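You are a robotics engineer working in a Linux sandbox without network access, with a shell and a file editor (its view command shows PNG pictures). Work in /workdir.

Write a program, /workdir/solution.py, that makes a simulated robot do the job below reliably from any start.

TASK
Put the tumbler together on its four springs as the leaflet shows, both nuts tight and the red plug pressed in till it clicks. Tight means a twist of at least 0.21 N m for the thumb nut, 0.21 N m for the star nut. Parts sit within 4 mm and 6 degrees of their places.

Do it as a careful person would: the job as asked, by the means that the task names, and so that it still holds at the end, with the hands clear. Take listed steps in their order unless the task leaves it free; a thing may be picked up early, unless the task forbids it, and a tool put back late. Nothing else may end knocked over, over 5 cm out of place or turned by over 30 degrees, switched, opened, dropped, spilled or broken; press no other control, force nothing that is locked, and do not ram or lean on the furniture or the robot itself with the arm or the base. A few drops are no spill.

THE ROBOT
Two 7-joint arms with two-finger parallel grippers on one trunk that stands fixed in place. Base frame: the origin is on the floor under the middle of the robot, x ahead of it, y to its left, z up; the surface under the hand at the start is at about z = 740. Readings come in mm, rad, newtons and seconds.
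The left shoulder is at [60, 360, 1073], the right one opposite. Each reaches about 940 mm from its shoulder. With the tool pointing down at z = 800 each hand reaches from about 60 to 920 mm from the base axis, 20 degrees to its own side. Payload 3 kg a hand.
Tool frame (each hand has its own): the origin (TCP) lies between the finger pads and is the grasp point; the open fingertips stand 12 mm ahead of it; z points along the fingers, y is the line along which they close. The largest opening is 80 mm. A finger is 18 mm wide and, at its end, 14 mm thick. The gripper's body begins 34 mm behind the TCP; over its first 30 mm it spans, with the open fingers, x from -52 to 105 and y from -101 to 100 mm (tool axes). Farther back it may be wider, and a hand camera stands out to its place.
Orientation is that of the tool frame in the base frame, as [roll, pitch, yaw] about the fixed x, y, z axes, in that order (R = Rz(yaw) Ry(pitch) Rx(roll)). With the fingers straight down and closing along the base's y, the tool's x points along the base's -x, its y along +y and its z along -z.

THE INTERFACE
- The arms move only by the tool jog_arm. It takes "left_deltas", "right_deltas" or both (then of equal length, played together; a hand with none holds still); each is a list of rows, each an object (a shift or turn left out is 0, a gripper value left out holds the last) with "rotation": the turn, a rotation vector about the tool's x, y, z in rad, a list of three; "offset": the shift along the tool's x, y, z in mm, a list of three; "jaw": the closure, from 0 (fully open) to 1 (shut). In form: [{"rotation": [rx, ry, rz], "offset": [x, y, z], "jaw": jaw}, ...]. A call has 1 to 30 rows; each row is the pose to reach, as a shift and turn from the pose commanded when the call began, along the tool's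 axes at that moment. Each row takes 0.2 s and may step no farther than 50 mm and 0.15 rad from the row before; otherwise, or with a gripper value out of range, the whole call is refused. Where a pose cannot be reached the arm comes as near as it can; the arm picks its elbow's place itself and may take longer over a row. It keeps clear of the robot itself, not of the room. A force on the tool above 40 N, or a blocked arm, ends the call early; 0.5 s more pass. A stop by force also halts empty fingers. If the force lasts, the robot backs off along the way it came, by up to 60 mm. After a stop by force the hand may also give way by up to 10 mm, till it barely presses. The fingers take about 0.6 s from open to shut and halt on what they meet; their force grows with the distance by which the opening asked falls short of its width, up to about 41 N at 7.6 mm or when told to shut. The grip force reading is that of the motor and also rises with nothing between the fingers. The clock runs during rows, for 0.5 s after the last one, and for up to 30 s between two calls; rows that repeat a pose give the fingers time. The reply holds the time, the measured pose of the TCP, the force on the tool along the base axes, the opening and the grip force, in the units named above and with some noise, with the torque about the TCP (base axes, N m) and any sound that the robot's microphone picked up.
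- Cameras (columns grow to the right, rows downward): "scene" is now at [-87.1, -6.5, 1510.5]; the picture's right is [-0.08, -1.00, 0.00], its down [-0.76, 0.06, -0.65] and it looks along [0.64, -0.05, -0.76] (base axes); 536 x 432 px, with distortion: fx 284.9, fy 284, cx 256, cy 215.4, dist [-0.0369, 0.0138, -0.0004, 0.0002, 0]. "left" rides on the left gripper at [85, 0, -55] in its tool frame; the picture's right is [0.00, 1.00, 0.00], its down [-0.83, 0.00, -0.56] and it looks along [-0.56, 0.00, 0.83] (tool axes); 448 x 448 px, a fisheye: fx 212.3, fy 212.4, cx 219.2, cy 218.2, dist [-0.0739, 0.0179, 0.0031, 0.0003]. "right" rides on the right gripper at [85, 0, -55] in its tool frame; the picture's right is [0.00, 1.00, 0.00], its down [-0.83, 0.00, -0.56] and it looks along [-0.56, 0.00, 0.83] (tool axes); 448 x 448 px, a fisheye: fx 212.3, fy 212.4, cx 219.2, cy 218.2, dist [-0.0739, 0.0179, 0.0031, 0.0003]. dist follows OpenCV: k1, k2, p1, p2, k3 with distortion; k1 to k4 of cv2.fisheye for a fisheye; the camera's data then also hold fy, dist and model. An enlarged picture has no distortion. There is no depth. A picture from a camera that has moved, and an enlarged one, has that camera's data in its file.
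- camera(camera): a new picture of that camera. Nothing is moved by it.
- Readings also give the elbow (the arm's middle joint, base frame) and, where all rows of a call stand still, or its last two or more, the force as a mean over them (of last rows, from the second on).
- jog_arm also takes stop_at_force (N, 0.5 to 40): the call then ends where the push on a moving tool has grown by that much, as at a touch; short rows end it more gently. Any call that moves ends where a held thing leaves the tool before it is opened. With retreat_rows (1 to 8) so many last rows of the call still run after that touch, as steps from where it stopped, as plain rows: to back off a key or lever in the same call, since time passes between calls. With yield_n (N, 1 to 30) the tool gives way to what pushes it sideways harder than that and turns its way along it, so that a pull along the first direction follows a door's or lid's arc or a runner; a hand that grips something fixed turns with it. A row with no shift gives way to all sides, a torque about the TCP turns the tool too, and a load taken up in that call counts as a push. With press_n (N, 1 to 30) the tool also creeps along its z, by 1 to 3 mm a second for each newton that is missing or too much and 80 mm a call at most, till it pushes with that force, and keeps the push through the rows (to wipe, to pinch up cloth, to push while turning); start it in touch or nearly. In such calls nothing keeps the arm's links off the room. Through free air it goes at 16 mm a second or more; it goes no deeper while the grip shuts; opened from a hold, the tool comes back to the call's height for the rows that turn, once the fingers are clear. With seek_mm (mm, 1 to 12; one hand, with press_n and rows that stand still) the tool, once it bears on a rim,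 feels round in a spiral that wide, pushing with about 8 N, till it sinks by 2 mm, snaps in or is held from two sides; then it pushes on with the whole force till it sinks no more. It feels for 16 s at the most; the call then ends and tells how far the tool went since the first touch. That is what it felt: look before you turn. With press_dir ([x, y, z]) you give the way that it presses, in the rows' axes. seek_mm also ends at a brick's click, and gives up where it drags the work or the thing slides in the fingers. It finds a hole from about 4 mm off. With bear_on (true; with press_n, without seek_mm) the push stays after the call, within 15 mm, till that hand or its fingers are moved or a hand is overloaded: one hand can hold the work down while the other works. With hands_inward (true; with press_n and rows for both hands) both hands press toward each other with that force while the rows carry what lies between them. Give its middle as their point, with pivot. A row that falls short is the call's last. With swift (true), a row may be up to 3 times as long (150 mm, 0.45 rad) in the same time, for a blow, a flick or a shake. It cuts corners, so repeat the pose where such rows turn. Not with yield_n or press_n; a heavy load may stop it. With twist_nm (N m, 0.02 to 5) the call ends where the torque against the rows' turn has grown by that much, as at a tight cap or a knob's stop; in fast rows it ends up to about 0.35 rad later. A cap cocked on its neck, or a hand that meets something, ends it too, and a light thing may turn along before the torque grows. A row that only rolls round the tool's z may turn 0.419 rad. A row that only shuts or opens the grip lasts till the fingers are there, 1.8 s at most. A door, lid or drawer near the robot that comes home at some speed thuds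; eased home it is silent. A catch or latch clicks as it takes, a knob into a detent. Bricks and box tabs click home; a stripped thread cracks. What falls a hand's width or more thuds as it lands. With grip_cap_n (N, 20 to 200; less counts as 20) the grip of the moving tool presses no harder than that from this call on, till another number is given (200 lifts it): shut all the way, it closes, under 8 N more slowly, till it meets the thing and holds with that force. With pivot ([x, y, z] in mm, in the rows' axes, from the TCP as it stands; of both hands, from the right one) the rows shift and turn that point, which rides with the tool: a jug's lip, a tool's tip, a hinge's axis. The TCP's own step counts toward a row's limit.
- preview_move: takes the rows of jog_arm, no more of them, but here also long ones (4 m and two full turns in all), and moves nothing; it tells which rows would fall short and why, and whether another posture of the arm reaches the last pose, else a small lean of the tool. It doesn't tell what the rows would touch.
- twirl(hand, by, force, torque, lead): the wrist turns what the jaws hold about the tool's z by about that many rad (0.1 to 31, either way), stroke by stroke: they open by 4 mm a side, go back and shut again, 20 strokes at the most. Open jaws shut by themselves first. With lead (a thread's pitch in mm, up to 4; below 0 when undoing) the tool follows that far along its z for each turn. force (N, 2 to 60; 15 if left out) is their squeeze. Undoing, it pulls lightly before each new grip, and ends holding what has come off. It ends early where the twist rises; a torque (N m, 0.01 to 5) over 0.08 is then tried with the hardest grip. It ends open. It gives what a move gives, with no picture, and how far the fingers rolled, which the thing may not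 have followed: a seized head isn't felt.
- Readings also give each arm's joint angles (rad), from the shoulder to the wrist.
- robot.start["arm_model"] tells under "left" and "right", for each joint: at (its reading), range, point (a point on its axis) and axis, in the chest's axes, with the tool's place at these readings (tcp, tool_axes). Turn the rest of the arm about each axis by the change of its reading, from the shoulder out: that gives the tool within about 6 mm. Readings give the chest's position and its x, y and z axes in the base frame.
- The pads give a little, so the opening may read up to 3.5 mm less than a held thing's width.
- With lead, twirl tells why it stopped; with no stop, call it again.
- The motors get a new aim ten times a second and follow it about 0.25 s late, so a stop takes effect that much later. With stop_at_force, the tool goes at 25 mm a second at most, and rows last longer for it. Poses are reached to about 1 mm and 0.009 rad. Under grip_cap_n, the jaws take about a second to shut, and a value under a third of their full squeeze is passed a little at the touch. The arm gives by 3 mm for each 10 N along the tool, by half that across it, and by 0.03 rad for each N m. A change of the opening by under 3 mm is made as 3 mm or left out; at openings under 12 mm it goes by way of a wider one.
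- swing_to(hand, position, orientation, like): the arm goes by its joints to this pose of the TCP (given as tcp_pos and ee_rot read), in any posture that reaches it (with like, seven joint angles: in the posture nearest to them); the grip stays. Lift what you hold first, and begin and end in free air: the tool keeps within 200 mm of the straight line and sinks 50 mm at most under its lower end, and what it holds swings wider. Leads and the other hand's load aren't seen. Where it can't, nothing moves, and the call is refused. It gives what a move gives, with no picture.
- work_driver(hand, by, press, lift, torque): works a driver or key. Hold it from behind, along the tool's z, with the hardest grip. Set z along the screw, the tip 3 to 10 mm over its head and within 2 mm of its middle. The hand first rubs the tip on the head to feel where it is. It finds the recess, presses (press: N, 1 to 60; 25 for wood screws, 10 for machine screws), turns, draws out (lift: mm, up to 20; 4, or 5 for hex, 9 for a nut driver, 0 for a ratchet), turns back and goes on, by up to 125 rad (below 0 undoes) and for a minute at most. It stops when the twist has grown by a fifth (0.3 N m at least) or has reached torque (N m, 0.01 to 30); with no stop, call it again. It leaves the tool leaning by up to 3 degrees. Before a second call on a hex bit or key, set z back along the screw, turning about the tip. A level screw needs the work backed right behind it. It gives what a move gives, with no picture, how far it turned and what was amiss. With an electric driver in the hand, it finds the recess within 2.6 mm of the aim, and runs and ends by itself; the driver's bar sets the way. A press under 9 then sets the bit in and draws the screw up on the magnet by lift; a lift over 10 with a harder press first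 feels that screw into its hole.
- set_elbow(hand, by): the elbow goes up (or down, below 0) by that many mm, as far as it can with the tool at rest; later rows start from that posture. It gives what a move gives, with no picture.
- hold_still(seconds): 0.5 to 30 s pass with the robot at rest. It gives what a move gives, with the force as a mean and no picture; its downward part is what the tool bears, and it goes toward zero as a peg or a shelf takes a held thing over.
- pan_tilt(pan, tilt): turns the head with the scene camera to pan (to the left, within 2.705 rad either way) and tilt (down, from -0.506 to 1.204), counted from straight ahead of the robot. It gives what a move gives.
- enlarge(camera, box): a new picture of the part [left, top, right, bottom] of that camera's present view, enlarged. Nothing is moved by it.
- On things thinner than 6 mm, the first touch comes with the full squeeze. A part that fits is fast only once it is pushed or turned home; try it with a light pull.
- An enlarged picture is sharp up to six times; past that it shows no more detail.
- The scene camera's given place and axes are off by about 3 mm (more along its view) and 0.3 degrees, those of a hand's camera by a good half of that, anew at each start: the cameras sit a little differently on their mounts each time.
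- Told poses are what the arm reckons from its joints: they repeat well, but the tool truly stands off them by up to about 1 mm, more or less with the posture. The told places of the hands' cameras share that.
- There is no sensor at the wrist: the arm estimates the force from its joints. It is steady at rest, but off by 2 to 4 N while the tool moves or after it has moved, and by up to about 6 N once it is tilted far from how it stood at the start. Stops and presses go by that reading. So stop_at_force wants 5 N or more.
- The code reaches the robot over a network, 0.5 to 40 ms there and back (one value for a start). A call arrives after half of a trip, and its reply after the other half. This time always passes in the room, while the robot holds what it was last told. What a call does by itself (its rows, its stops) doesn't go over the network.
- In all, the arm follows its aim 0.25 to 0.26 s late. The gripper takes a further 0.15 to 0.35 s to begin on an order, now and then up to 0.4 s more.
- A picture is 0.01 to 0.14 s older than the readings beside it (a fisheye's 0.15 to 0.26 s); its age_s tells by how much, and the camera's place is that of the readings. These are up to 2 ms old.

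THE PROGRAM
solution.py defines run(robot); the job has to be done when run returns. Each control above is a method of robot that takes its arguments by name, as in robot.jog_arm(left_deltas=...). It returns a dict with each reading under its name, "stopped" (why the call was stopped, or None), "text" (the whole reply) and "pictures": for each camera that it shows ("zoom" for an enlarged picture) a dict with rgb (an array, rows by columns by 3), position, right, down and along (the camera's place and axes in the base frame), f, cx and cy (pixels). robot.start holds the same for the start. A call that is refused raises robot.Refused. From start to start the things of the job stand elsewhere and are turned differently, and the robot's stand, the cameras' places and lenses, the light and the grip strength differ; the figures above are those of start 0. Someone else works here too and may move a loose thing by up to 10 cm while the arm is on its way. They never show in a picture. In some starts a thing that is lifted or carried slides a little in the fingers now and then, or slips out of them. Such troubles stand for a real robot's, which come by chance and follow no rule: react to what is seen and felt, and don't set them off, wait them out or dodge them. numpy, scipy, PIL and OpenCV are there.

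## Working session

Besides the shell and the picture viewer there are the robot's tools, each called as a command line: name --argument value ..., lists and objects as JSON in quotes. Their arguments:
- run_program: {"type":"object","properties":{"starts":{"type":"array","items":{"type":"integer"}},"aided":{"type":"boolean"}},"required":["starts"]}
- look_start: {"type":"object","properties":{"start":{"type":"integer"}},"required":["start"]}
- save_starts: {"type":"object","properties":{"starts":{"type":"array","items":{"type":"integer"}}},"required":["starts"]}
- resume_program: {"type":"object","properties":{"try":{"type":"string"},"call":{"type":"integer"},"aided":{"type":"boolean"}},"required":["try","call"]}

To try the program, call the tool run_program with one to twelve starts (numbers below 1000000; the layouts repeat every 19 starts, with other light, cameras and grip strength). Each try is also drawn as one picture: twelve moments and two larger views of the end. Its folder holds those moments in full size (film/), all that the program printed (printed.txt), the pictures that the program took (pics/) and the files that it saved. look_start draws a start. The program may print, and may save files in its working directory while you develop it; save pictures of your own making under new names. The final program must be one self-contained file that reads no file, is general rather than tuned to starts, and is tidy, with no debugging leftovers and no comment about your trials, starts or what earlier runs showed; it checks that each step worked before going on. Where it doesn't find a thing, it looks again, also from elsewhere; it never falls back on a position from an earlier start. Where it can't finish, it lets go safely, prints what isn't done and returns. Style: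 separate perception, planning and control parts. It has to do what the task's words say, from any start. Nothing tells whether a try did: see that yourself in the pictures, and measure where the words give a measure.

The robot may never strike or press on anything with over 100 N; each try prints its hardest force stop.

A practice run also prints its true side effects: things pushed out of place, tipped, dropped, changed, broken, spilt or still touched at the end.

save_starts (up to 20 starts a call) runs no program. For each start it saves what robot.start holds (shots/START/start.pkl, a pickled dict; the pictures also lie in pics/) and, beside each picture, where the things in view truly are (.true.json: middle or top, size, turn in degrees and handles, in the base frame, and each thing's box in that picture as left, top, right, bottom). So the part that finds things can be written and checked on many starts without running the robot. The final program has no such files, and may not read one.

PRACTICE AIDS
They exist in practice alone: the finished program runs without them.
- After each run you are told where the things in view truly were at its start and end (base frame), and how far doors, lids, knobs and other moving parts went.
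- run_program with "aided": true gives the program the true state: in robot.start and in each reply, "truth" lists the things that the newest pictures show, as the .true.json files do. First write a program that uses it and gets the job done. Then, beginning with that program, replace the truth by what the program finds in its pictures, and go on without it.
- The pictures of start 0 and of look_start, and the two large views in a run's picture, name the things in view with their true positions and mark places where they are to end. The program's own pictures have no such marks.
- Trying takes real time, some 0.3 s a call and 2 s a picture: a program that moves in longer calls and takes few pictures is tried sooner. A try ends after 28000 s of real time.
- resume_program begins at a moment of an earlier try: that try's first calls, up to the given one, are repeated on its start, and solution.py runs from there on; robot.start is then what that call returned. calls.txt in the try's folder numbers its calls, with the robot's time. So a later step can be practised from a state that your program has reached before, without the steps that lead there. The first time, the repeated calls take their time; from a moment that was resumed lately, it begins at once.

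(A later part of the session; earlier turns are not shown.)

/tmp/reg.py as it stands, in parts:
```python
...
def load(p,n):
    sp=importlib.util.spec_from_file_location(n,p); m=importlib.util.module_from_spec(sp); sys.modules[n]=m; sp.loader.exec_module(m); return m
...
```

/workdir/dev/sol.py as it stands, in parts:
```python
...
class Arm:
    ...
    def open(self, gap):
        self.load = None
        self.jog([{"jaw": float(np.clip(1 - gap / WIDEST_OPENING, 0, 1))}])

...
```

run_program --starts '[134,135,136,137,138,139,140,141,143,144,145,146]'

```text
start 134: the program ran to its end; ended at 1332 s after 663 calls; force stops 0; side effects: none; picture: runs/049_start134/film.png
truly, at the start (base frame, mm): tumbler base middle [629.0, -15.0, 776.0], turned 5.0 degrees; coil spring middle [701.0, -129.0, 755.0], turned -19.0 degrees; coil spring middle [753.0, -59.0, 755.0], turned -151.0 degrees; coil spring middle [753.0, 9.0, 755.0], turned -33.0 degrees; coil spring middle [724.0, -299.0, 755.0], turned -88.0 degrees; shaker plate middle [711.0, 166.0, 796.0], turned -98.0 degrees; tumbler bowl middle [389.0, 43.0, 770.0], turned 99.0 degrees; clamp washer middle [600.0, -140.0, 744.0], turned 7.0 degrees; tumbler lid middle [452.0, -211.0, 751.0], turned 55.0 degrees; rubber washer middle [896.0, -277.0, 744.0], turned -27.0 degrees; thumb nut middle [724.0, -188.0, 747.0], turned -67.0 degrees; star nut middle [634.0, -248.0, 749.0], turned 50.0 degrees; filler plug middle [366.0, -79.0, 749.0], turned -21.0 degrees; black fan pendant middle [541.0, 325.0, 770.0], turned -90.0 degrees; copper fan pendant middle [505.0, 325.0, 770.0], turned -90.0 degrees; gold fan pendant middle [577.0, 325.0, 770.0], turned -90.0 degrees
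truly, at the end (base frame, mm): tumbler base middle [629.0, -15.0, 776.0], turned 5.0 degrees; coil spring middle [596.0, 13.0, 815.0], turned -36.0 degrees; coil spring middle [602.0, -47.0, 815.0], turned -153.0 degrees; coil spring middle [661.0, -41.0, 815.0], turned 26.0 degrees; coil spring middle [656.0, 18.0, 815.0], turned -40.0 degrees; shaker plate middle [629.0, -15.0, 877.0], turned 6.0 degrees; tumbler bowl middle [629.0, -14.0, 865.0], turned 64.0 degrees; clamp washer middle [629.0, -15.0, 874.0], turned -108.0 degrees; tumbler lid middle [628.0, -14.0, 901.0], turned 4.0 degrees; rubber washer middle [628.0, -15.0, 917.0], turned -156.0 degrees; thumb nut middle [629.0, -15.0, 886.0], turned -97.0 degrees; star nut middle [629.0, -15.0, 930.0], turned -30.0 degrees; filler plug middle [668.0, -11.0, 902.0], turned 137.0 degrees; rack foot middle [605.0, 530.0, 859.0], turned -90.0 degrees; hook bar middle [497.0, 530.0, 748.0], turned -90.0 degrees; cloth middle [596.0, -467.0, 756.0], its own corners [[550.0, -560.0, 752.0], [600.0, -549.0, 755.0], [592.0, -360.0, 741.0], [530.0, -453.0, 741.0]], 28% lying open
The tumbler is put together.

start 135: the program ran to its end; ended at 1682 s after 854 calls; force stops 0; side effects: none; picture: runs/049_start135/film.png
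truly, at the start (base frame, mm): tumbler base middle [734.0, 64.0, 776.0], turned -78.0 degrees; coil spring middle [532.0, 112.0, 755.0], turned -140.0 degrees; coil spring middle [780.0, -67.0, 755.0], turned 85.0 degrees; coil spring middle [854.0, 81.0, 755.0], turned -39.0 degrees; coil spring middle [616.0, 103.0, 755.0], turned -2.0 degrees; shaker plate middle [792.0, 300.0, 796.0], turned 87.0 degrees; tumbler bowl middle [616.0, 263.0, 770.0], turned -35.0 degrees; clamp washer middle [528.0, -96.0, 744.0], turned 93.0 degrees; tumbler lid middle [655.0, -115.0, 751.0], turned -90.0 degrees; rubber washer middle [823.0, -183.0, 744.0], turned 13.0 degrees; thumb nut middle [832.0, -69.0, 747.0], turned -102.0 degrees; star nut middle [770.0, -248.0, 749.0], turned 49.0 degrees; filler plug middle [474.0, 129.0, 749.0], turned 171.0 degrees; copper fan pendant middle [605.0, 425.0, 770.0], turned -90.0 degrees; black fan pendant middle [641.0, 425.0, 770.0], turned -90.0 degrees; gold fan pendant middle [677.0, 425.0, 770.0], turned -90.0 degrees
truly, at the end (base frame, mm): tumbler base middle [734.0, 64.0, 776.0], turned -78.0 degrees; shaker plate middle [734.0, 64.0, 877.0], turned 100.0 degrees; tumbler bowl middle [733.0, 64.0, 865.0], turned -109.0 degrees; clamp washer middle [734.0, 64.0, 874.0], turned 21.0 degrees; tumbler lid middle [733.0, 63.0, 901.0], turned -78.0 degrees; rubber washer middle [734.0, 64.0, 917.0], turned 25.0 degrees; thumb nut middle [734.0, 64.0, 886.0], turned 129.0 degrees; star nut middle [734.0, 64.0, 930.0], turned 9.0 degrees; filler plug middle [741.0, 24.0, 902.0], turned -108.0 degrees; copper fan pendant middle [605.0, 425.0, 770.0], turned -90.0 degrees; hook bar middle [597.0, 630.0, 748.0], turned -90.0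 degrees; black fan pendant middle [641.0, 425.0, 770.0], turned -90.0 degrees; gold fan pendant middle [677.0, 425.0, 770.0], turned -90.0 degrees; rack foot middle [705.0, 630.0, 859.0], turned -90.0 degrees; copper fan pendant middle [713.0, 425.0, 770.0], turned -90.0 degrees; black fan pendant middle [749.0, 425.0, 770.0], turned -90.0 degrees
While trying to fit the bowl: the bowl slipped out of the fingers.
The tumbler is put together.

start 136: the program ran to its end; ended at 1529 s after 752 calls; force stops 0; side effects: none; picture: runs/049_start136/film.png
truly, at the start (base frame, mm): tumbler base middle [690.0, 25.0, 776.0], turned -90.0 degrees; coil spring middle [554.0, 100.0, 755.0], turned -77.0 degrees; coil spring middle [842.0, -135.0, 755.0], turned 112.0 degrees; coil spring middle [765.0, -336.0, 755.0], turned -118.0 degrees; coil spring middle [854.0, 78.0, 755.0], turned -30.0 degrees; shaker plate middle [801.0, 195.0, 796.0], turned -86.0 degrees; tumbler bowl middle [602.0, 237.0, 770.0], turned -171.0 degrees; clamp washer middle [788.0, -87.0, 744.0], turned 164.0 degrees; tumbler lid middle [638.0, -151.0, 751.0], turned -81.0 degrees; rubber washer middle [834.0, -182.0, 744.0], turned 152.0 degrees; thumb nut middle [837.0, 25.0, 747.0], turned 168.0 degrees; star nut middle [766.0, -214.0, 749.0], turned -149.0 degrees; filler plug middle [449.0, -81.0, 749.0], turned -44.0 degrees; cloth middle [696.0, -417.0, 756.0], its own corners [[650.0, -510.0, 752.0], [700.0, -499.0, 755.0], [692.0, -310.0, 741.0], [630.0, -403.0, 741.0]], 28% lying open; copper fan pendant middle [605.0, 375.0, 770.0], turned -90.0 degrees; black fan pendant middle [641.0, 375.0, 770.0], turned -90.0 degrees
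truly, at the end (base frame, mm): tumbler base middle [690.0, 25.0, 776.0], turned -90.0 degrees; coil spring middle [719.0, -5.0, 815.0], turned 156.0 degrees; coil spring middle [661.0, 55.0, 815.0], turned -24.0 degrees; coil spring middle [720.0, 54.0, 815.0], turned 137.0 degrees; coil spring middle [660.0, -4.0, 815.0], turned -159.0 degrees; shaker plate middle [690.0, 25.0, 877.0], turned -92.0 degrees; tumbler bowl middle [690.0, 26.0, 865.0], turned 115.0 degrees; clamp washer middle [690.0, 26.0, 874.0], turned -80.0 degrees; tumbler lid middle [690.0, 25.0, 901.0], turned -90.0 degrees; rubber washer middle [690.0, 25.0, 917.0], turned -157.0 degrees; thumb nut middle [690.0, 25.0, 886.0], turned -175.0 degrees; star nut middle [690.0, 25.0, 930.0], turned 161.0 degrees; filler plug middle [690.0, -15.0, 902.0], turned 106.0 degrees; hook bar middle [597.0, 580.0, 748.0], turned -90.0 degrees; rack foot middle [705.0, 580.0, 859.0], turned -90.0 degrees; copper fan pendant middle [605.0, 375.0, 770.0], turned -90.0 degrees
The tumbler is put together.

start 137: the program ran to its end; ended at 1390 s after 701 calls; force stops 0; side effects: none; picture: runs/049_start137/film.png
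truly, at the start (base frame, mm): tumbler base middle [612.0, -7.0, 776.0], turned 87.0 degrees; coil spring middle [434.0, -60.0, 755.0], turned 134.0 degrees; coil spring middle [535.0, -120.0, 755.0], turned 90.0 degrees; coil spring middle [662.0, -119.0, 755.0], turned -47.0 degrees; coil spring middle [762.0, -32.0, 755.0], turned -88.0 degrees; shaker plate middle [715.0, 153.0, 796.0], turned -87.0 degrees; tumbler bowl middle [491.0, 180.0, 770.0], turned -16.0 degrees; clamp washer middle [716.0, -170.0, 744.0], turned -143.0 degrees; tumbler lid middle [581.0, -249.0, 751.0], turned -175.0 degrees; rubber washer middle [801.0, -339.0, 744.0], turned -13.0 degrees; thumb nut middle [698.0, -292.0, 747.0], turned -81.0 degrees; star nut middle [847.0, -279.0, 749.0], turned 154.0 degrees; filler plug middle [381.0, -30.0, 749.0], turned 80.0 degrees; copper fan pendant middle [613.0, 325.0, 770.0], turned -90.0 degrees; gold fan pendant middle [577.0, 325.0, 770.0], turned -90.0 degrees; black fan pendant middle [649.0, 325.0, 770.0], turned -90.0 degrees
truly, at the end (base frame, mm): tumbler base middle [612.0, -7.0, 776.0], turned 86.0 degrees; coil spring middle [584.0, 25.0, 815.0], turned 151.0 degrees; coil spring middle [580.0, -35.0, 815.0], turned 108.0 degrees; coil spring middle [639.0, -39.0, 815.0], turned 106.0 degrees; coil spring middle [644.0, 20.0, 815.0], turned -91.0 degrees; shaker plate middle [612.0, -7.0, 877.0], turned 175.0 degrees; tumbler bowl middle [612.0, -7.0, 865.0], turned -99.0 degrees; clamp washer middle [611.0, -7.0, 874.0], turned 16.0 degrees; tumbler lid middle [611.0, -7.0, 901.0], turned 86.0 degrees; rubber washer middle [611.0, -8.0, 917.0], turned -7.0 degrees; thumb nut middle [612.0, -7.0, 886.0], turned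 -180.0 degrees; star nut middle [612.0, -7.0, 930.0], turned -28.0 degrees; filler plug middle [614.0, 33.0, 902.0], turned 136.0 degrees; rack foot middle [605.0, 530.0, 859.0], turned -90.0 degrees; hook bar middle [497.0, 530.0, 748.0], turned -90.0 degrees; cloth middle [596.0, -467.0, 756.0], its own corners [[549.0, -560.0, 752.0], [600.0, -549.0, 755.0], [592.0, -360.0, 741.0], [530.0, -453.0, 741.0]], 28% lying open
The tumbler is put together.

start 138: the program ran to its end; ended at 1487 s after 758 calls; force stops 0; side effects: none; picture: runs/049_start138/film.png
truly, at the start (base frame, mm): tumbler base middle [679.0, 74.0, 776.0], turned -91.0 degrees; coil spring middle [846.0, 16.0, 755.0], turned -83.0 degrees; coil spring middle [462.0, 177.0, 755.0], turned -179.0 degrees; coil spring middle [488.0, 57.0, 755.0], turned 16.0 degrees; coil spring middle [793.0, 49.0, 755.0], turned -154.0 degrees; shaker plate middle [800.0, 228.0, 796.0], turned -87.0 degrees; tumbler bowl middle [655.0, 265.0, 770.0], turned -90.0 degrees; clamp washer middle [568.0, -11.0, 744.0], turned 150.0 degrees; tumbler lid middle [598.0, -132.0, 751.0], turned -89.0 degrees; rubber washer middle [751.0, -185.0, 744.0], turned -165.0 degrees; thumb nut middle [551.0, 97.0, 747.0], turned -125.0 degrees; star nut middle [792.0, -264.0, 749.0], turned 179.0 degrees; filler plug middle [799.0, -59.0, 749.0], turned -141.0 degrees; copper fan pendant middle [605.0, 425.0, 770.0], turned -90.0 degrees; black fan pendant middle [641.0, 425.0, 770.0], turned -90.0 degrees; gold fan pendant middle [677.0, 425.0, 770.0], turned -90.0 degrees
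truly, at the end (base frame, mm): tumbler base middle [679.0, 74.0, 776.0], turned -91.0 degrees; coil spring middle [649.0, 44.0, 815.0], turned 156.0 degrees; coil spring middle [708.0, 43.0, 815.0], turned 66.0 degrees; coil spring middle [710.0, 102.0, 815.0], turned 21.0 degrees; coil spring middle [650.0, 103.0, 815.0], turned -176.0 degrees; shaker plate middle [679.0, 73.0, 877.0], turned -91.0 degrees; tumbler bowl middle [679.0, 74.0, 865.0], turned 167.0 degrees; clamp washer middle [679.0, 73.0, 874.0], turned -72.0 degrees; tumbler lid middle [680.0, 73.0, 901.0], turned -91.0 degrees; rubber washer middle [679.0, 74.0, 917.0], turned 21.0 degrees; thumb nut middle [679.0, 73.0, 886.0], turned 68.0 degrees; star nut middle [679.0, 73.0, 930.0], turned -178.0 degrees; filler plug middle [679.0, 33.0, 902.0], turned -20.0 degrees; copper fan pendant middle [605.0, 425.0, 770.0], turned -90.0 degrees; hook bar middle [597.0, 630.0, 748.0], turned -90.0 degrees; black fan pendant middle [641.0, 425.0, 770.0], turned -90.0 degrees
The tumbler is put together.

start 139: the program ran to its end; ended at 1351 s after 664 calls; force stops 0; side effects: none; picture: runs/049_start139/film.png
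truly, at the start (base frame, mm): tumbler base middle [576.0, 53.0, 776.0], turned -88.0 degrees; coil spring middle [447.0, 153.0, 755.0], turned 148.0 degrees; coil spring middle [441.0, -68.0, 755.0], turned 80.0 degrees; coil spring middle [695.0, -288.0, 755.0], turned 97.0 degrees; coil spring middle [729.0, -135.0, 755.0], turned -142.0 degrees; shaker plate middle [703.0, 262.0, 796.0], turned -99.0 degrees; tumbler bowl middle [464.0, 279.0, 770.0], turned 119.0 degrees; clamp washer middle [379.0, 94.0, 744.0], turned -80.0 degrees; tumbler lid middle [572.0, -122.0, 751.0], turned -84.0 degrees; rubber washer middle [718.0, -187.0, 744.0], turned 156.0 degrees; thumb nut middle [759.0, -76.0, 747.0], turned 103.0 degrees; star nut middle [797.0, -244.0, 749.0], turned 9.0 degrees; filler plug middle [450.0, 93.0, 749.0], turned 109.0 degrees; gold fan pendant middle [577.0, 425.0, 770.0], turned -90.0 degrees; black fan pendant middle [541.0, 425.0, 770.0], turned -90.0 degrees; copper fan pendant middle [613.0, 425.0, 770.0], turned -90.0 degrees
truly, at the end (base frame, mm): tumbler base middle [576.0, 53.0, 776.0], turned -89.0 degrees; coil spring middle [608.0, 24.0, 815.0], turned 22.0 degrees; coil spring middle [605.0, 84.0, 815.0], turned -136.0 degrees; coil spring middle [546.0, 82.0, 815.0], turned 139.0 degrees; coil spring middle [547.0, 23.0, 815.0], turned 114.0 degrees; shaker plate middle [577.0, 54.0, 877.0], turned -178.0 degrees; tumbler bowl middle [576.0, 55.0, 865.0], turned 28.0 degrees; clamp washer middle [576.0, 55.0, 874.0], turned -70.0 degrees; tumbler lid middle [577.0, 54.0, 901.0], turned -87.0 degrees; rubber washer middle [576.0, 54.0, 917.0], turned 22.0 degrees; thumb nut middle [577.0, 54.0, 886.0], turned 57.0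 degrees; star nut middle [577.0, 54.0, 930.0], turned -37.0 degrees; filler plug middle [579.0, 14.0, 902.0], turned 31.0 degrees; rack foot middle [605.0, 630.0, 859.0], turned -90.0 degrees; black fan pendant middle [541.0, 425.0, 770.0], turned -90.0 degrees; gold fan pendant middle [577.0, 425.0, 770.0], turned -90.0 degrees
The tumbler is put together.

start 140: the program ran to its end; ended at 1706 s after 912 calls; force stops 0; side effects: none; picture: runs/049_start140/film.png
truly, at the start (base frame, mm): tumbler base middle [555.0, 89.0, 776.0], turned -101.0 degrees; coil spring middle [672.0, 89.0, 755.0], turned -107.0 degrees; coil spring middle [393.0, 82.0, 755.0], turned 55.0 degrees; coil spring middle [765.0, -176.0, 755.0], turned 142.0 degrees; coil spring middle [730.0, 98.0, 755.0], turned -161.0 degrees; shaker plate middle [716.0, 285.0, 796.0], turned 80.0 degrees; tumbler bowl middle [519.0, 284.0, 770.0], turned -69.0 degrees; clamp washer middle [560.0, -187.0, 744.0], turned 16.0 degrees; tumbler lid middle [436.0, -101.0, 751.0], turned 76.0 degrees; rubber washer middle [654.0, -84.0, 744.0], turned 156.0 degrees; thumb nut middle [694.0, 31.0, 747.0], turned 89.0 degrees; star nut middle [727.0, -87.0, 749.0], turned -71.0 degrees; filler plug middle [656.0, -30.0, 749.0], turned -148.0 degrees; gold fan pendant middle [577.0, 425.0, 770.0], turned -90.0 degrees; copper fan pendant middle [613.0, 425.0, 770.0], turned -90.0 degrees; black fan pendant middle [541.0, 425.0, 770.0], turned -90.0 degrees
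truly, at the end (base frame, mm): tumbler base middle [555.0, 89.0, 776.0], turned -102.0 degrees; shaker plate middle [554.0, 89.0, 877.0], turned -11.0 degrees; tumbler bowl middle [555.0, 89.0, 865.0], turned 156.0 degrees; clamp washer middle [554.0, 89.0, 874.0], turned -133.0 degrees; tumbler lid middle [554.0, 90.0, 901.0], turned -102.0 degrees; rubber washer middle [554.0, 89.0, 917.0], turned -30.0 degrees; thumb nut middle [554.0, 89.0, 886.0], turned 128.0 degrees; star nut middle [554.0, 89.0, 930.0], turned -122.0 degrees; filler plug middle [546.0, 50.0, 902.0], turned -47.0 degrees; rack foot middle [605.0, 630.0, 859.0], turned -90.0 degrees; gold fan pendant middle [577.0, 425.0, 770.0], turned -90.0 degrees; black fan pendant middle [541.0, 425.0, 770.0], turned -90.0 degrees; copper fan pendant middle [613.0, 425.0, 770.0], turned -90.0 degrees; copper fan pendant middle [505.0, 425.0, 770.0], turned -90.0 degrees; hook bar middle [497.0, 630.0, 748.0], turned -90.0 degrees; black fan pendant middle [649.0, 425.0, 770.0], turned -90.0 degrees
While trying to fit the bowl: the bowl slipped out of the fingers.
While trying to fit the thumb nut: the thumb nut slipped out of the fingers.
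The tumbler is put together.

start 141: the program ran to its end; ended at 1476 s after 753 calls; force stops 0; side effects: none; picture: runs/049_start141/film.png
truly, at the start (base frame, mm): tumbler base middle [590.0, 25.0, 776.0], turned -90.0 degrees; coil spring middle [600.0, -210.0, 755.0], turned 87.0 degrees; coil spring middle [395.0, -11.0, 755.0], turned -139.0 degrees; coil spring middle [761.0, 12.0, 755.0], turned -133.0 degrees; coil spring middle [460.0, -11.0, 755.0], turned 38.0 degrees; shaker plate middle [725.0, 200.0, 796.0], turned -90.0 degrees; tumbler bowl middle [566.0, 218.0, 770.0], turned -82.0 degrees; clamp washer middle [706.0, -21.0, 744.0], turned 149.0 degrees; tumbler lid middle [483.0, -184.0, 751.0], turned -96.0 degrees; rubber washer middle [458.0, 83.0, 744.0], turned 57.0 degrees; thumb nut middle [742.0, -155.0, 747.0], turned 66.0 degrees; star nut middle [765.0, 100.0, 749.0], turned 172.0 degrees; filler plug middle [374.0, 34.0, 749.0], turned 1.0 degrees; gold fan pendant middle [577.0, 375.0, 770.0], turned -90.0 degrees; copper fan pendant middle [613.0, 375.0, 770.0], turned -90.0 degrees; black fan pendant middle [541.0, 375.0, 770.0], turned -90.0 degrees
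truly, at the end (base frame, mm): tumbler base middle [590.0, 25.0, 776.0], turned -90.0 degrees; coil spring middle [560.0, -4.0, 815.0], turned -113.0 degrees; shaker plate middle [591.0, 25.0, 877.0], turned 180.0 degrees; tumbler bowl middle [591.0, 24.0, 865.0], turned -172.0 degrees; clamp washer middle [590.0, 25.0, 874.0], turned 105.0 degrees; tumbler lid middle [591.0, 25.0, 901.0], turned -90.0 degrees; rubber washer middle [591.0, 25.0, 917.0], turned -92.0 degrees; thumb nut middle [591.0, 25.0, 886.0], turned 14.0 degrees; star nut middle [591.0, 25.0, 930.0], turned 124.0 degrees; filler plug middle [591.0, -15.0, 902.0], turned 91.0 degrees; rack foot middle [605.0, 580.0, 859.0], turned -90.0 degrees; hook bar middle [497.0, 580.0, 748.0], turned -90.0 degrees; leaflet middle [819.0, -570.0, 873.0], turned -90.0 degrees; cloth middle [596.0, -417.0, 756.0], its own corners [[550.0, -510.0, 752.0], [600.0, -499.0, 755.0], [592.0, -310.0, 741.0], [530.0, -403.0, 741.0]], 28% lying open; gold fan pendant middle [577.0, 375.0, 770.0], turned -90.0 degrees; black fan pendant middle [541.0, 375.0, 770.0], turned -90.0 degrees
While trying to fit the thumb nut: the fingers missed the thumb nut.
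The tumbler is put together.

start 143: the program ran to its end; ended at 1905 s after 966 calls; force stops 0; side effects: none; picture: runs/049_start143/film.png
truly, at the start (base frame, mm): tumbler base middle [640.0, -75.0, 776.0], turned -90.0 degrees; coil spring middle [529.0, -27.0, 755.0], turned -9.0 degrees; coil spring middle [791.0, -270.0, 755.0], turned 3.0 degrees; coil spring middle [796.0, -216.0, 755.0], turned -57.0 degrees; coil spring middle [574.0, -295.0, 755.0], turned -8.0 degrees; shaker plate middle [771.0, 108.0, 796.0], turned -90.0 degrees; tumbler bowl middle [589.0, 114.0, 770.0], turned 30.0 degrees; clamp washer middle [857.0, -347.0, 744.0], turned 113.0 degrees; tumbler lid middle [427.0, -189.0, 751.0], turned -108.0 degrees; rubber washer middle [586.0, -251.0, 744.0], turned -73.0 degrees; thumb nut middle [798.0, -49.0, 747.0], turned 75.0 degrees; star nut middle [797.0, -104.0, 749.0], turned 167.0 degrees; filler plug middle [624.0, -194.0, 749.0], turned 10.0 degrees; copper fan pendant middle [555.0, 275.0, 770.0], turned -90.0 degrees; black fan pendant middle [591.0, 275.0, 770.0], turned -90.0 degrees; gold fan pendant middle [627.0, 275.0, 770.0], turned -90.0 degrees
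truly, at the end (base frame, mm): tumbler base middle [640.0, -75.0, 776.0], turned -90.0 degrees; coil spring middle [611.0, -45.0, 815.0], turned 125.0 degrees; coil spring middle [670.0, -46.0, 815.0], turned 41.0 degrees; coil spring middle [610.0, -104.0, 815.0], turned -92.0 degrees; coil spring middle [669.0, -105.0, 815.0], turned 97.0 degrees; shaker plate middle [640.0, -75.0, 877.0], turned 178.0 degrees; tumbler bowl middle [640.0, -75.0, 865.0], turned -21.0 degrees; clamp washer middle [640.0, -75.0, 874.0], turned -8.0 degrees; tumbler lid middle [639.0, -74.0, 901.0], turned -90.0 degrees; rubber washer middle [639.0, -75.0, 917.0], turned -162.0 degrees; thumb nut middle [640.0, -75.0, 886.0], turned 32.0 degrees; star nut middle [640.0, -75.0, 930.0], turned 75.0 degrees; filler plug middle [639.0, -114.0, 902.0], turned -11.0 degrees; cloth middle [646.0, -517.0, 756.0], its own corners [[599.0, -610.0, 752.0], [650.0, -599.0, 755.0], [642.0, -410.0, 741.0], [580.0, -503.0, 741.0]], 28% lying open; hook bar middle [547.0, 480.0, 748.0], turned -90.0 degrees; rack foot middle [655.0, 480.0, 859.0], turned -90.0 degrees
While trying to fit the spring: the fingers missed the spring.
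While trying to fit the spring: the spring slipped out of the fingers.
While trying to fit the plate: the star nut slipped out of the fingers.
The tumbler is put together.

start 144: the program ran to its end; ended at 1821 s after 910 calls; force stops 0; side effects: none; picture: runs/049_start144/film.png
truly, at the start (base frame, mm): tumbler base middle [685.0, 36.0, 776.0], turned -96.0 degrees; coil spring middle [747.0, -165.0, 755.0], turned 69.0 degrees; coil spring middle [803.0, 294.0, 755.0], turned -8.0 degrees; coil spring middle [819.0, 73.0, 755.0], turned 40.0 degrees; coil spring middle [806.0, -114.0, 755.0], turned -163.0 degrees; shaker plate middle [825.0, 200.0, 796.0], turned -90.0 degrees; tumbler bowl middle [624.0, 236.0, 770.0], turned -166.0 degrees; clamp washer middle [767.0, -323.0, 744.0], turned 96.0 degrees; tumbler lid middle [492.0, -144.0, 751.0], turned -124.0 degrees; rubber washer middle [697.0, -74.0, 744.0], turned 128.0 degrees; thumb nut middle [624.0, -125.0, 747.0], turned -85.0 degrees; star nut middle [796.0, -40.0, 749.0], turned 8.0 degrees; filler plug middle [796.0, -176.0, 749.0], turned 177.0 degrees; copper fan pendant middle [605.0, 375.0, 770.0], turned -90.0 degrees; black fan pendant middle [641.0, 375.0, 770.0], turned -90.0 degrees; gold fan pendant middle [677.0, 375.0, 770.0], turned -90.0 degrees
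truly, at the end (base frame, mm): tumbler base middle [685.0, 36.0, 776.0], turned -96.0 degrees; coil spring middle [711.0, 3.0, 815.0], turned -29.0 degrees; coil spring middle [718.0, 62.0, 815.0], turned 61.0 degrees; coil spring middle [652.0, 10.0, 815.0], turned 148.0 degrees; coil spring middle [659.0, 69.0, 815.0], turned 36.0 degrees; shaker plate middle [685.0, 36.0, 877.0], turned -98.0 degrees; tumbler bowl middle [686.0, 36.0, 865.0], turned 118.0 degrees; clamp washer middle [685.0, 36.0, 874.0], turned 128.0 degrees; tumbler lid middle [686.0, 36.0, 901.0], turned -97.0 degrees; rubber washer middle [686.0, 36.0, 917.0], turned 92.0 degrees; thumb nut middle [685.0, 36.0, 886.0], turned -94.0 degrees; star nut middle [685.0, 36.0, 930.0], turned 10.0 degrees; filler plug middle [681.0, -3.0, 902.0], turned -19.0 degrees; hook bar middle [597.0, 580.0, 748.0], turned -90.0 degrees; rack foot middle [705.0, 580.0, 859.0], turned -90.0 degrees; copper fan pendant middle [605.0, 375.0, 770.0], turned -90.0 degrees
While trying to fit the spring: the fingers missed the spring.
While trying to fit the spring: the spring slipped out of the fingers.
The tumbler is put together.

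start 145: the program ran to its end; ended at 1571 s after 799 calls; force stops 0; side effects: none; picture: runs/049_start145/film.png
truly, at the start (base frame, mm): tumbler base middle [606.0, -46.0, 776.0], turned -97.0 degrees; coil spring middle [705.0, 101.0, 755.0], turned 7.0 degrees; coil spring middle [598.0, 133.0, 755.0], turned -34.0 degrees; coil spring middle [715.0, -41.0, 755.0], turned -55.0 degrees; coil spring middle [712.0, -280.0, 755.0], turned -152.0 degrees; shaker plate middle [713.0, 195.0, 796.0], turned -82.0 degrees; tumbler bowl middle [478.0, 154.0, 770.0], turned 89.0 degrees; clamp washer middle [779.0, -369.0, 744.0], turned 104.0 degrees; tumbler lid middle [539.0, -216.0, 751.0], turned -90.0 degrees; rubber washer middle [634.0, 80.0, 744.0], turned 9.0 degrees; thumb nut middle [412.0, -28.0, 747.0], turned 177.0 degrees; star nut middle [685.0, -216.0, 749.0], turned -86.0 degrees; filler plug middle [568.0, -340.0, 749.0], turned -47.0 degrees; gold fan pendant middle [577.0, 325.0, 770.0], turned -90.0 degrees; copper fan pendant middle [613.0, 325.0, 770.0], turned -90.0 degrees; black fan pendant middle [541.0, 325.0, 770.0], turned -90.0 degrees
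truly, at the end (base frame, mm): tumbler base middle [560.0, -23.0, 776.0], turned -98.0 degrees; coil spring middle [595.0, 2.0, 815.0], turned 104.0 degrees; coil spring middle [526.0, -47.0, 815.0], turned -10.0 degrees; coil spring middle [536.0, 12.0, 815.0], turned 171.0 degrees; coil spring middle [585.0, -57.0, 815.0], turned -117.0 degrees; shaker plate middle [561.0, -23.0, 877.0], turned 170.0 degrees; tumbler bowl middle [561.0, -23.0, 865.0], turned 4.0 degrees; clamp washer middle [560.0, -23.0, 874.0], turned 151.0 degrees; tumbler lid middle [560.0, -24.0, 901.0], turned -99.0 degrees; rubber washer middle [561.0, -24.0, 917.0], turned -76.0 degrees; thumb nut middle [561.0, -23.0, 886.0], turned -76.0 degrees; star nut middle [561.0, -23.0, 930.0], turned -167.0 degrees; filler plug middle [554.0, -63.0, 902.0], turned -83.0 degrees; rack foot middle [605.0, 530.0, 859.0], turned -90.0 degrees; hook bar middle [497.0, 530.0, 748.0], turned -90.0 degrees; cloth middle [596.0, -467.0, 756.0], its own corners [[549.0, -560.0, 752.0], [600.0, -549.0, 755.0], [592.0, -360.0, 741.0], [530.0, -453.0, 741.0]], 28% lying open
While trying to find the base: the right camera does not see the pegs.
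While trying to fit the plate: the plate slipped out of the fingers.
The tumbler is put together.

start 146: the program ran to its end; ended at 1433 s after 717 calls; force stops 0; side effects: none; picture: runs/049_start146/film.png
truly, at the start (base frame, mm): tumbler base middle [590.0, 25.0, 776.0], turned -90.0 degrees; coil spring middle [609.0, 221.0, 755.0], turned -1.0 degrees; coil spring middle [732.0, -103.0, 755.0], turned -173.0 degrees; coil spring middle [599.0, 168.0, 755.0], turned 11.0 degrees; coil spring middle [689.0, -108.0, 755.0], turned -61.0 degrees; shaker plate middle [712.0, 237.0, 796.0], turned -99.0 degrees; tumbler bowl middle [462.0, 205.0, 770.0], turned 175.0 degrees; clamp washer middle [698.0, -227.0, 744.0], turned 169.0 degrees; tumbler lid middle [531.0, -160.0, 751.0], turned 110.0 degrees; rubber washer middle [654.0, -165.0, 744.0], turned 107.0 degrees; thumb nut middle [445.0, 55.0, 747.0], turned -62.0 degrees; star nut middle [719.0, -51.0, 749.0], turned -153.0 degrees; filler plug middle [481.0, -13.0, 749.0], turned -34.0 degrees; copper fan pendant middle [613.0, 375.0, 770.0], turned -90.0 degrees; black fan pendant middle [649.0, 375.0, 770.0], turned -90.0 degrees; gold fan pendant middle [577.0, 375.0, 770.0], turned -90.0 degrees
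truly, at the end (base frame, mm): tumbler base middle [590.0, 25.0, 776.0], turned -90.0 degrees; coil spring middle [620.0, 55.0, 815.0], turned 21.0 degrees; shaker plate middle [591.0, 24.0, 877.0], turned -1.0 degrees; tumbler bowl middle [590.0, 25.0, 865.0], turned 90.0 degrees; clamp washer middle [590.0, 24.0, 874.0], turned 37.0 degrees; tumbler lid middle [591.0, 24.0, 901.0], turned -89.0 degrees; rubber washer middle [590.0, 24.0, 917.0], turned 116.0 degrees; thumb nut middle [591.0, 24.0, 886.0], turned 137.0 degrees; star nut middle [591.0, 24.0, 930.0], turned 122.0 degrees; filler plug middle [591.0, -16.0, 902.0], turned -102.0 degrees; rack foot middle [605.0, 580.0, 859.0], turned -90.0 degrees; hook bar middle [497.0, 580.0, 748.0], turned -90.0 degrees; leaflet middle [819.0, -570.0, 873.0], turned -90.0 degrees; cloth middle [596.0, -417.0, 756.0], its own corners [[549.0, -510.0, 752.0], [600.0, -499.0, 755.0], [592.0, -310.0, 741.0], [530.0, -403.0, 741.0]], 28% lying open; gold fan pendant middle [577.0, 375.0, 770.0], turned -90.0 degrees; black fan pendant middle [541.0, 375.0, 770.0], turned -90.0 degrees
While trying to fit the lid: the lid slipped out of the fingers.
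The tumbler is put together.
```

```bash
cd /workdir; cp solution.py /tmp/solution_049.py; ls runs/049_start135 runs/049_start135/film; ls runs/049_start135/pics | tail -12; ls runs/049_start135/pics | wc -l
```

```text
runs/049_start135:
calls.txt
film
film.png
pics
printed.txt
solution.py

runs/049_start135/film:
00_0s.png
01_67s.png
02_109s.png
03_159s.png
04_237s.png
05_360s.png
06_558s.png
07_765s.png
08_1061s.png
09_1240s.png
10_1464s.png
11_1682s.png
856_zoom.json
856_zoom.png
860_zoom.json
860_zoom.png
864_zoom.json
864_zoom.png
869_zoom.json
869_zoom.png
881_zoom.json
881_zoom.png
909_zoom.json
909_zoom.png
210
```

View /workdir/runs/049_start140/film.png

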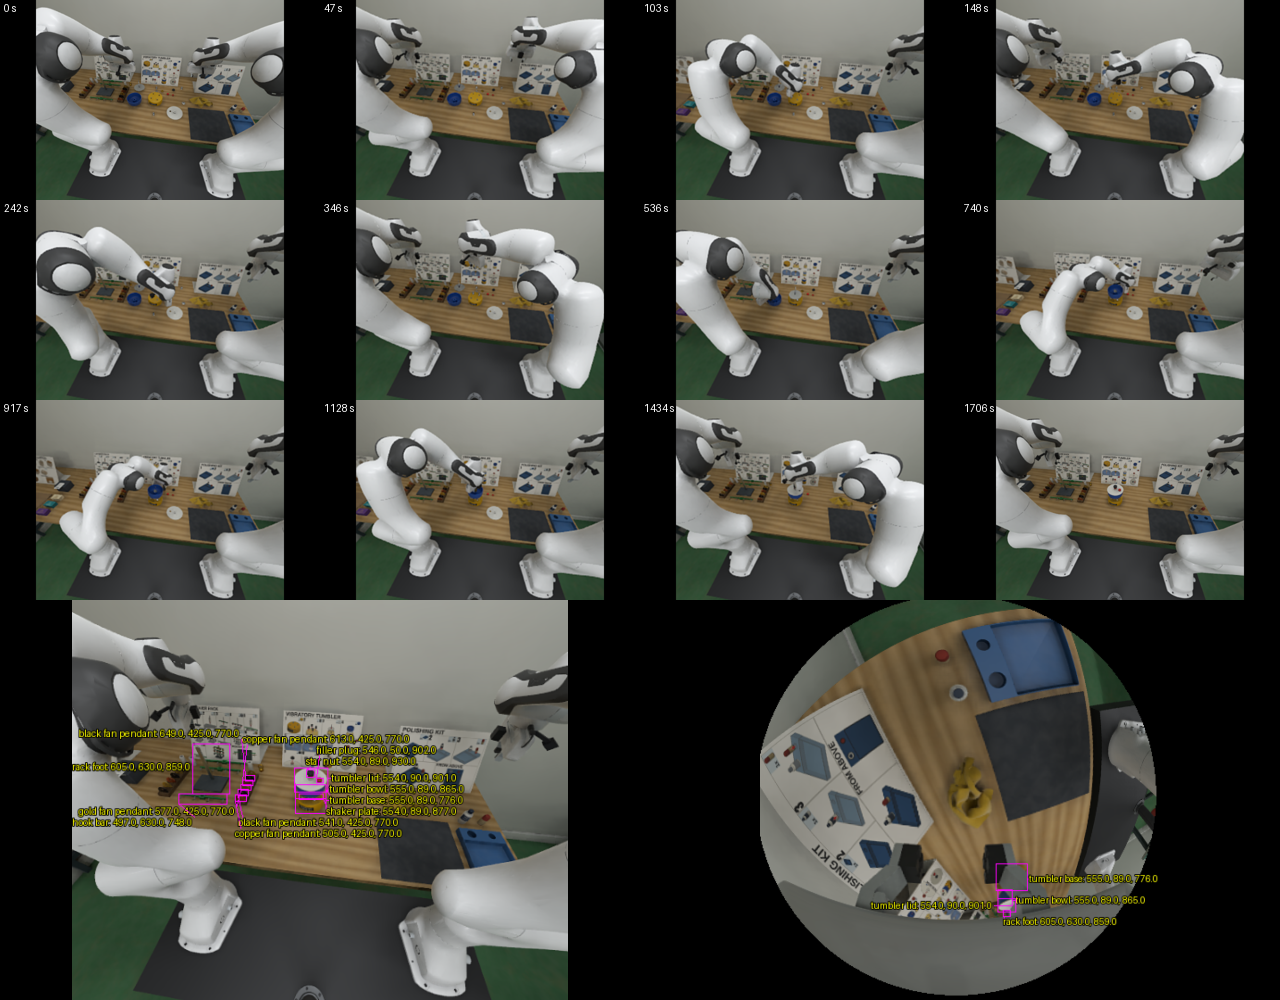

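```bash
cd /workdir && cat > /tmp/chk.py <<'E'
import sys,glob,json,cv2,numpy as np
T=[]
for d in sorted(glob.glob(f'/workdir/runs/{sys.argv[1]}_start*')):
    J=sorted(glob.glob(d+'/pics/*_zoom.json'),key=lambda f:int(f.split('/')[-1].split('_')[0]))
    A=[json.load(open(f)) for f in J]
    under=[k for k,a in enumerate(A) if a['along'][2]>-0.2]
    col=[]
    for k in ((under[-1]+1 if under else 0),len(J)-1):
        im=cv2.resize(cv2.imread(J[k][:-4]+'png'),(300,300),interpolation=cv2.INTER_AREA)
        cv2.putText(im,d.split('start')[-1],(4,20),0,.7,(0,255,255),2); col.append(im)
    T.append(np.vstack(col))
T+=[T[0]*0]*(-len(T)%6)
cv2.imwrite('/tmp/v.png',np.vstack([np.hstack(T[i:i+6]) for i in range(0,len(T),6)]))
E
python /tmp/chk.py 049
```

```text
(no output)
```

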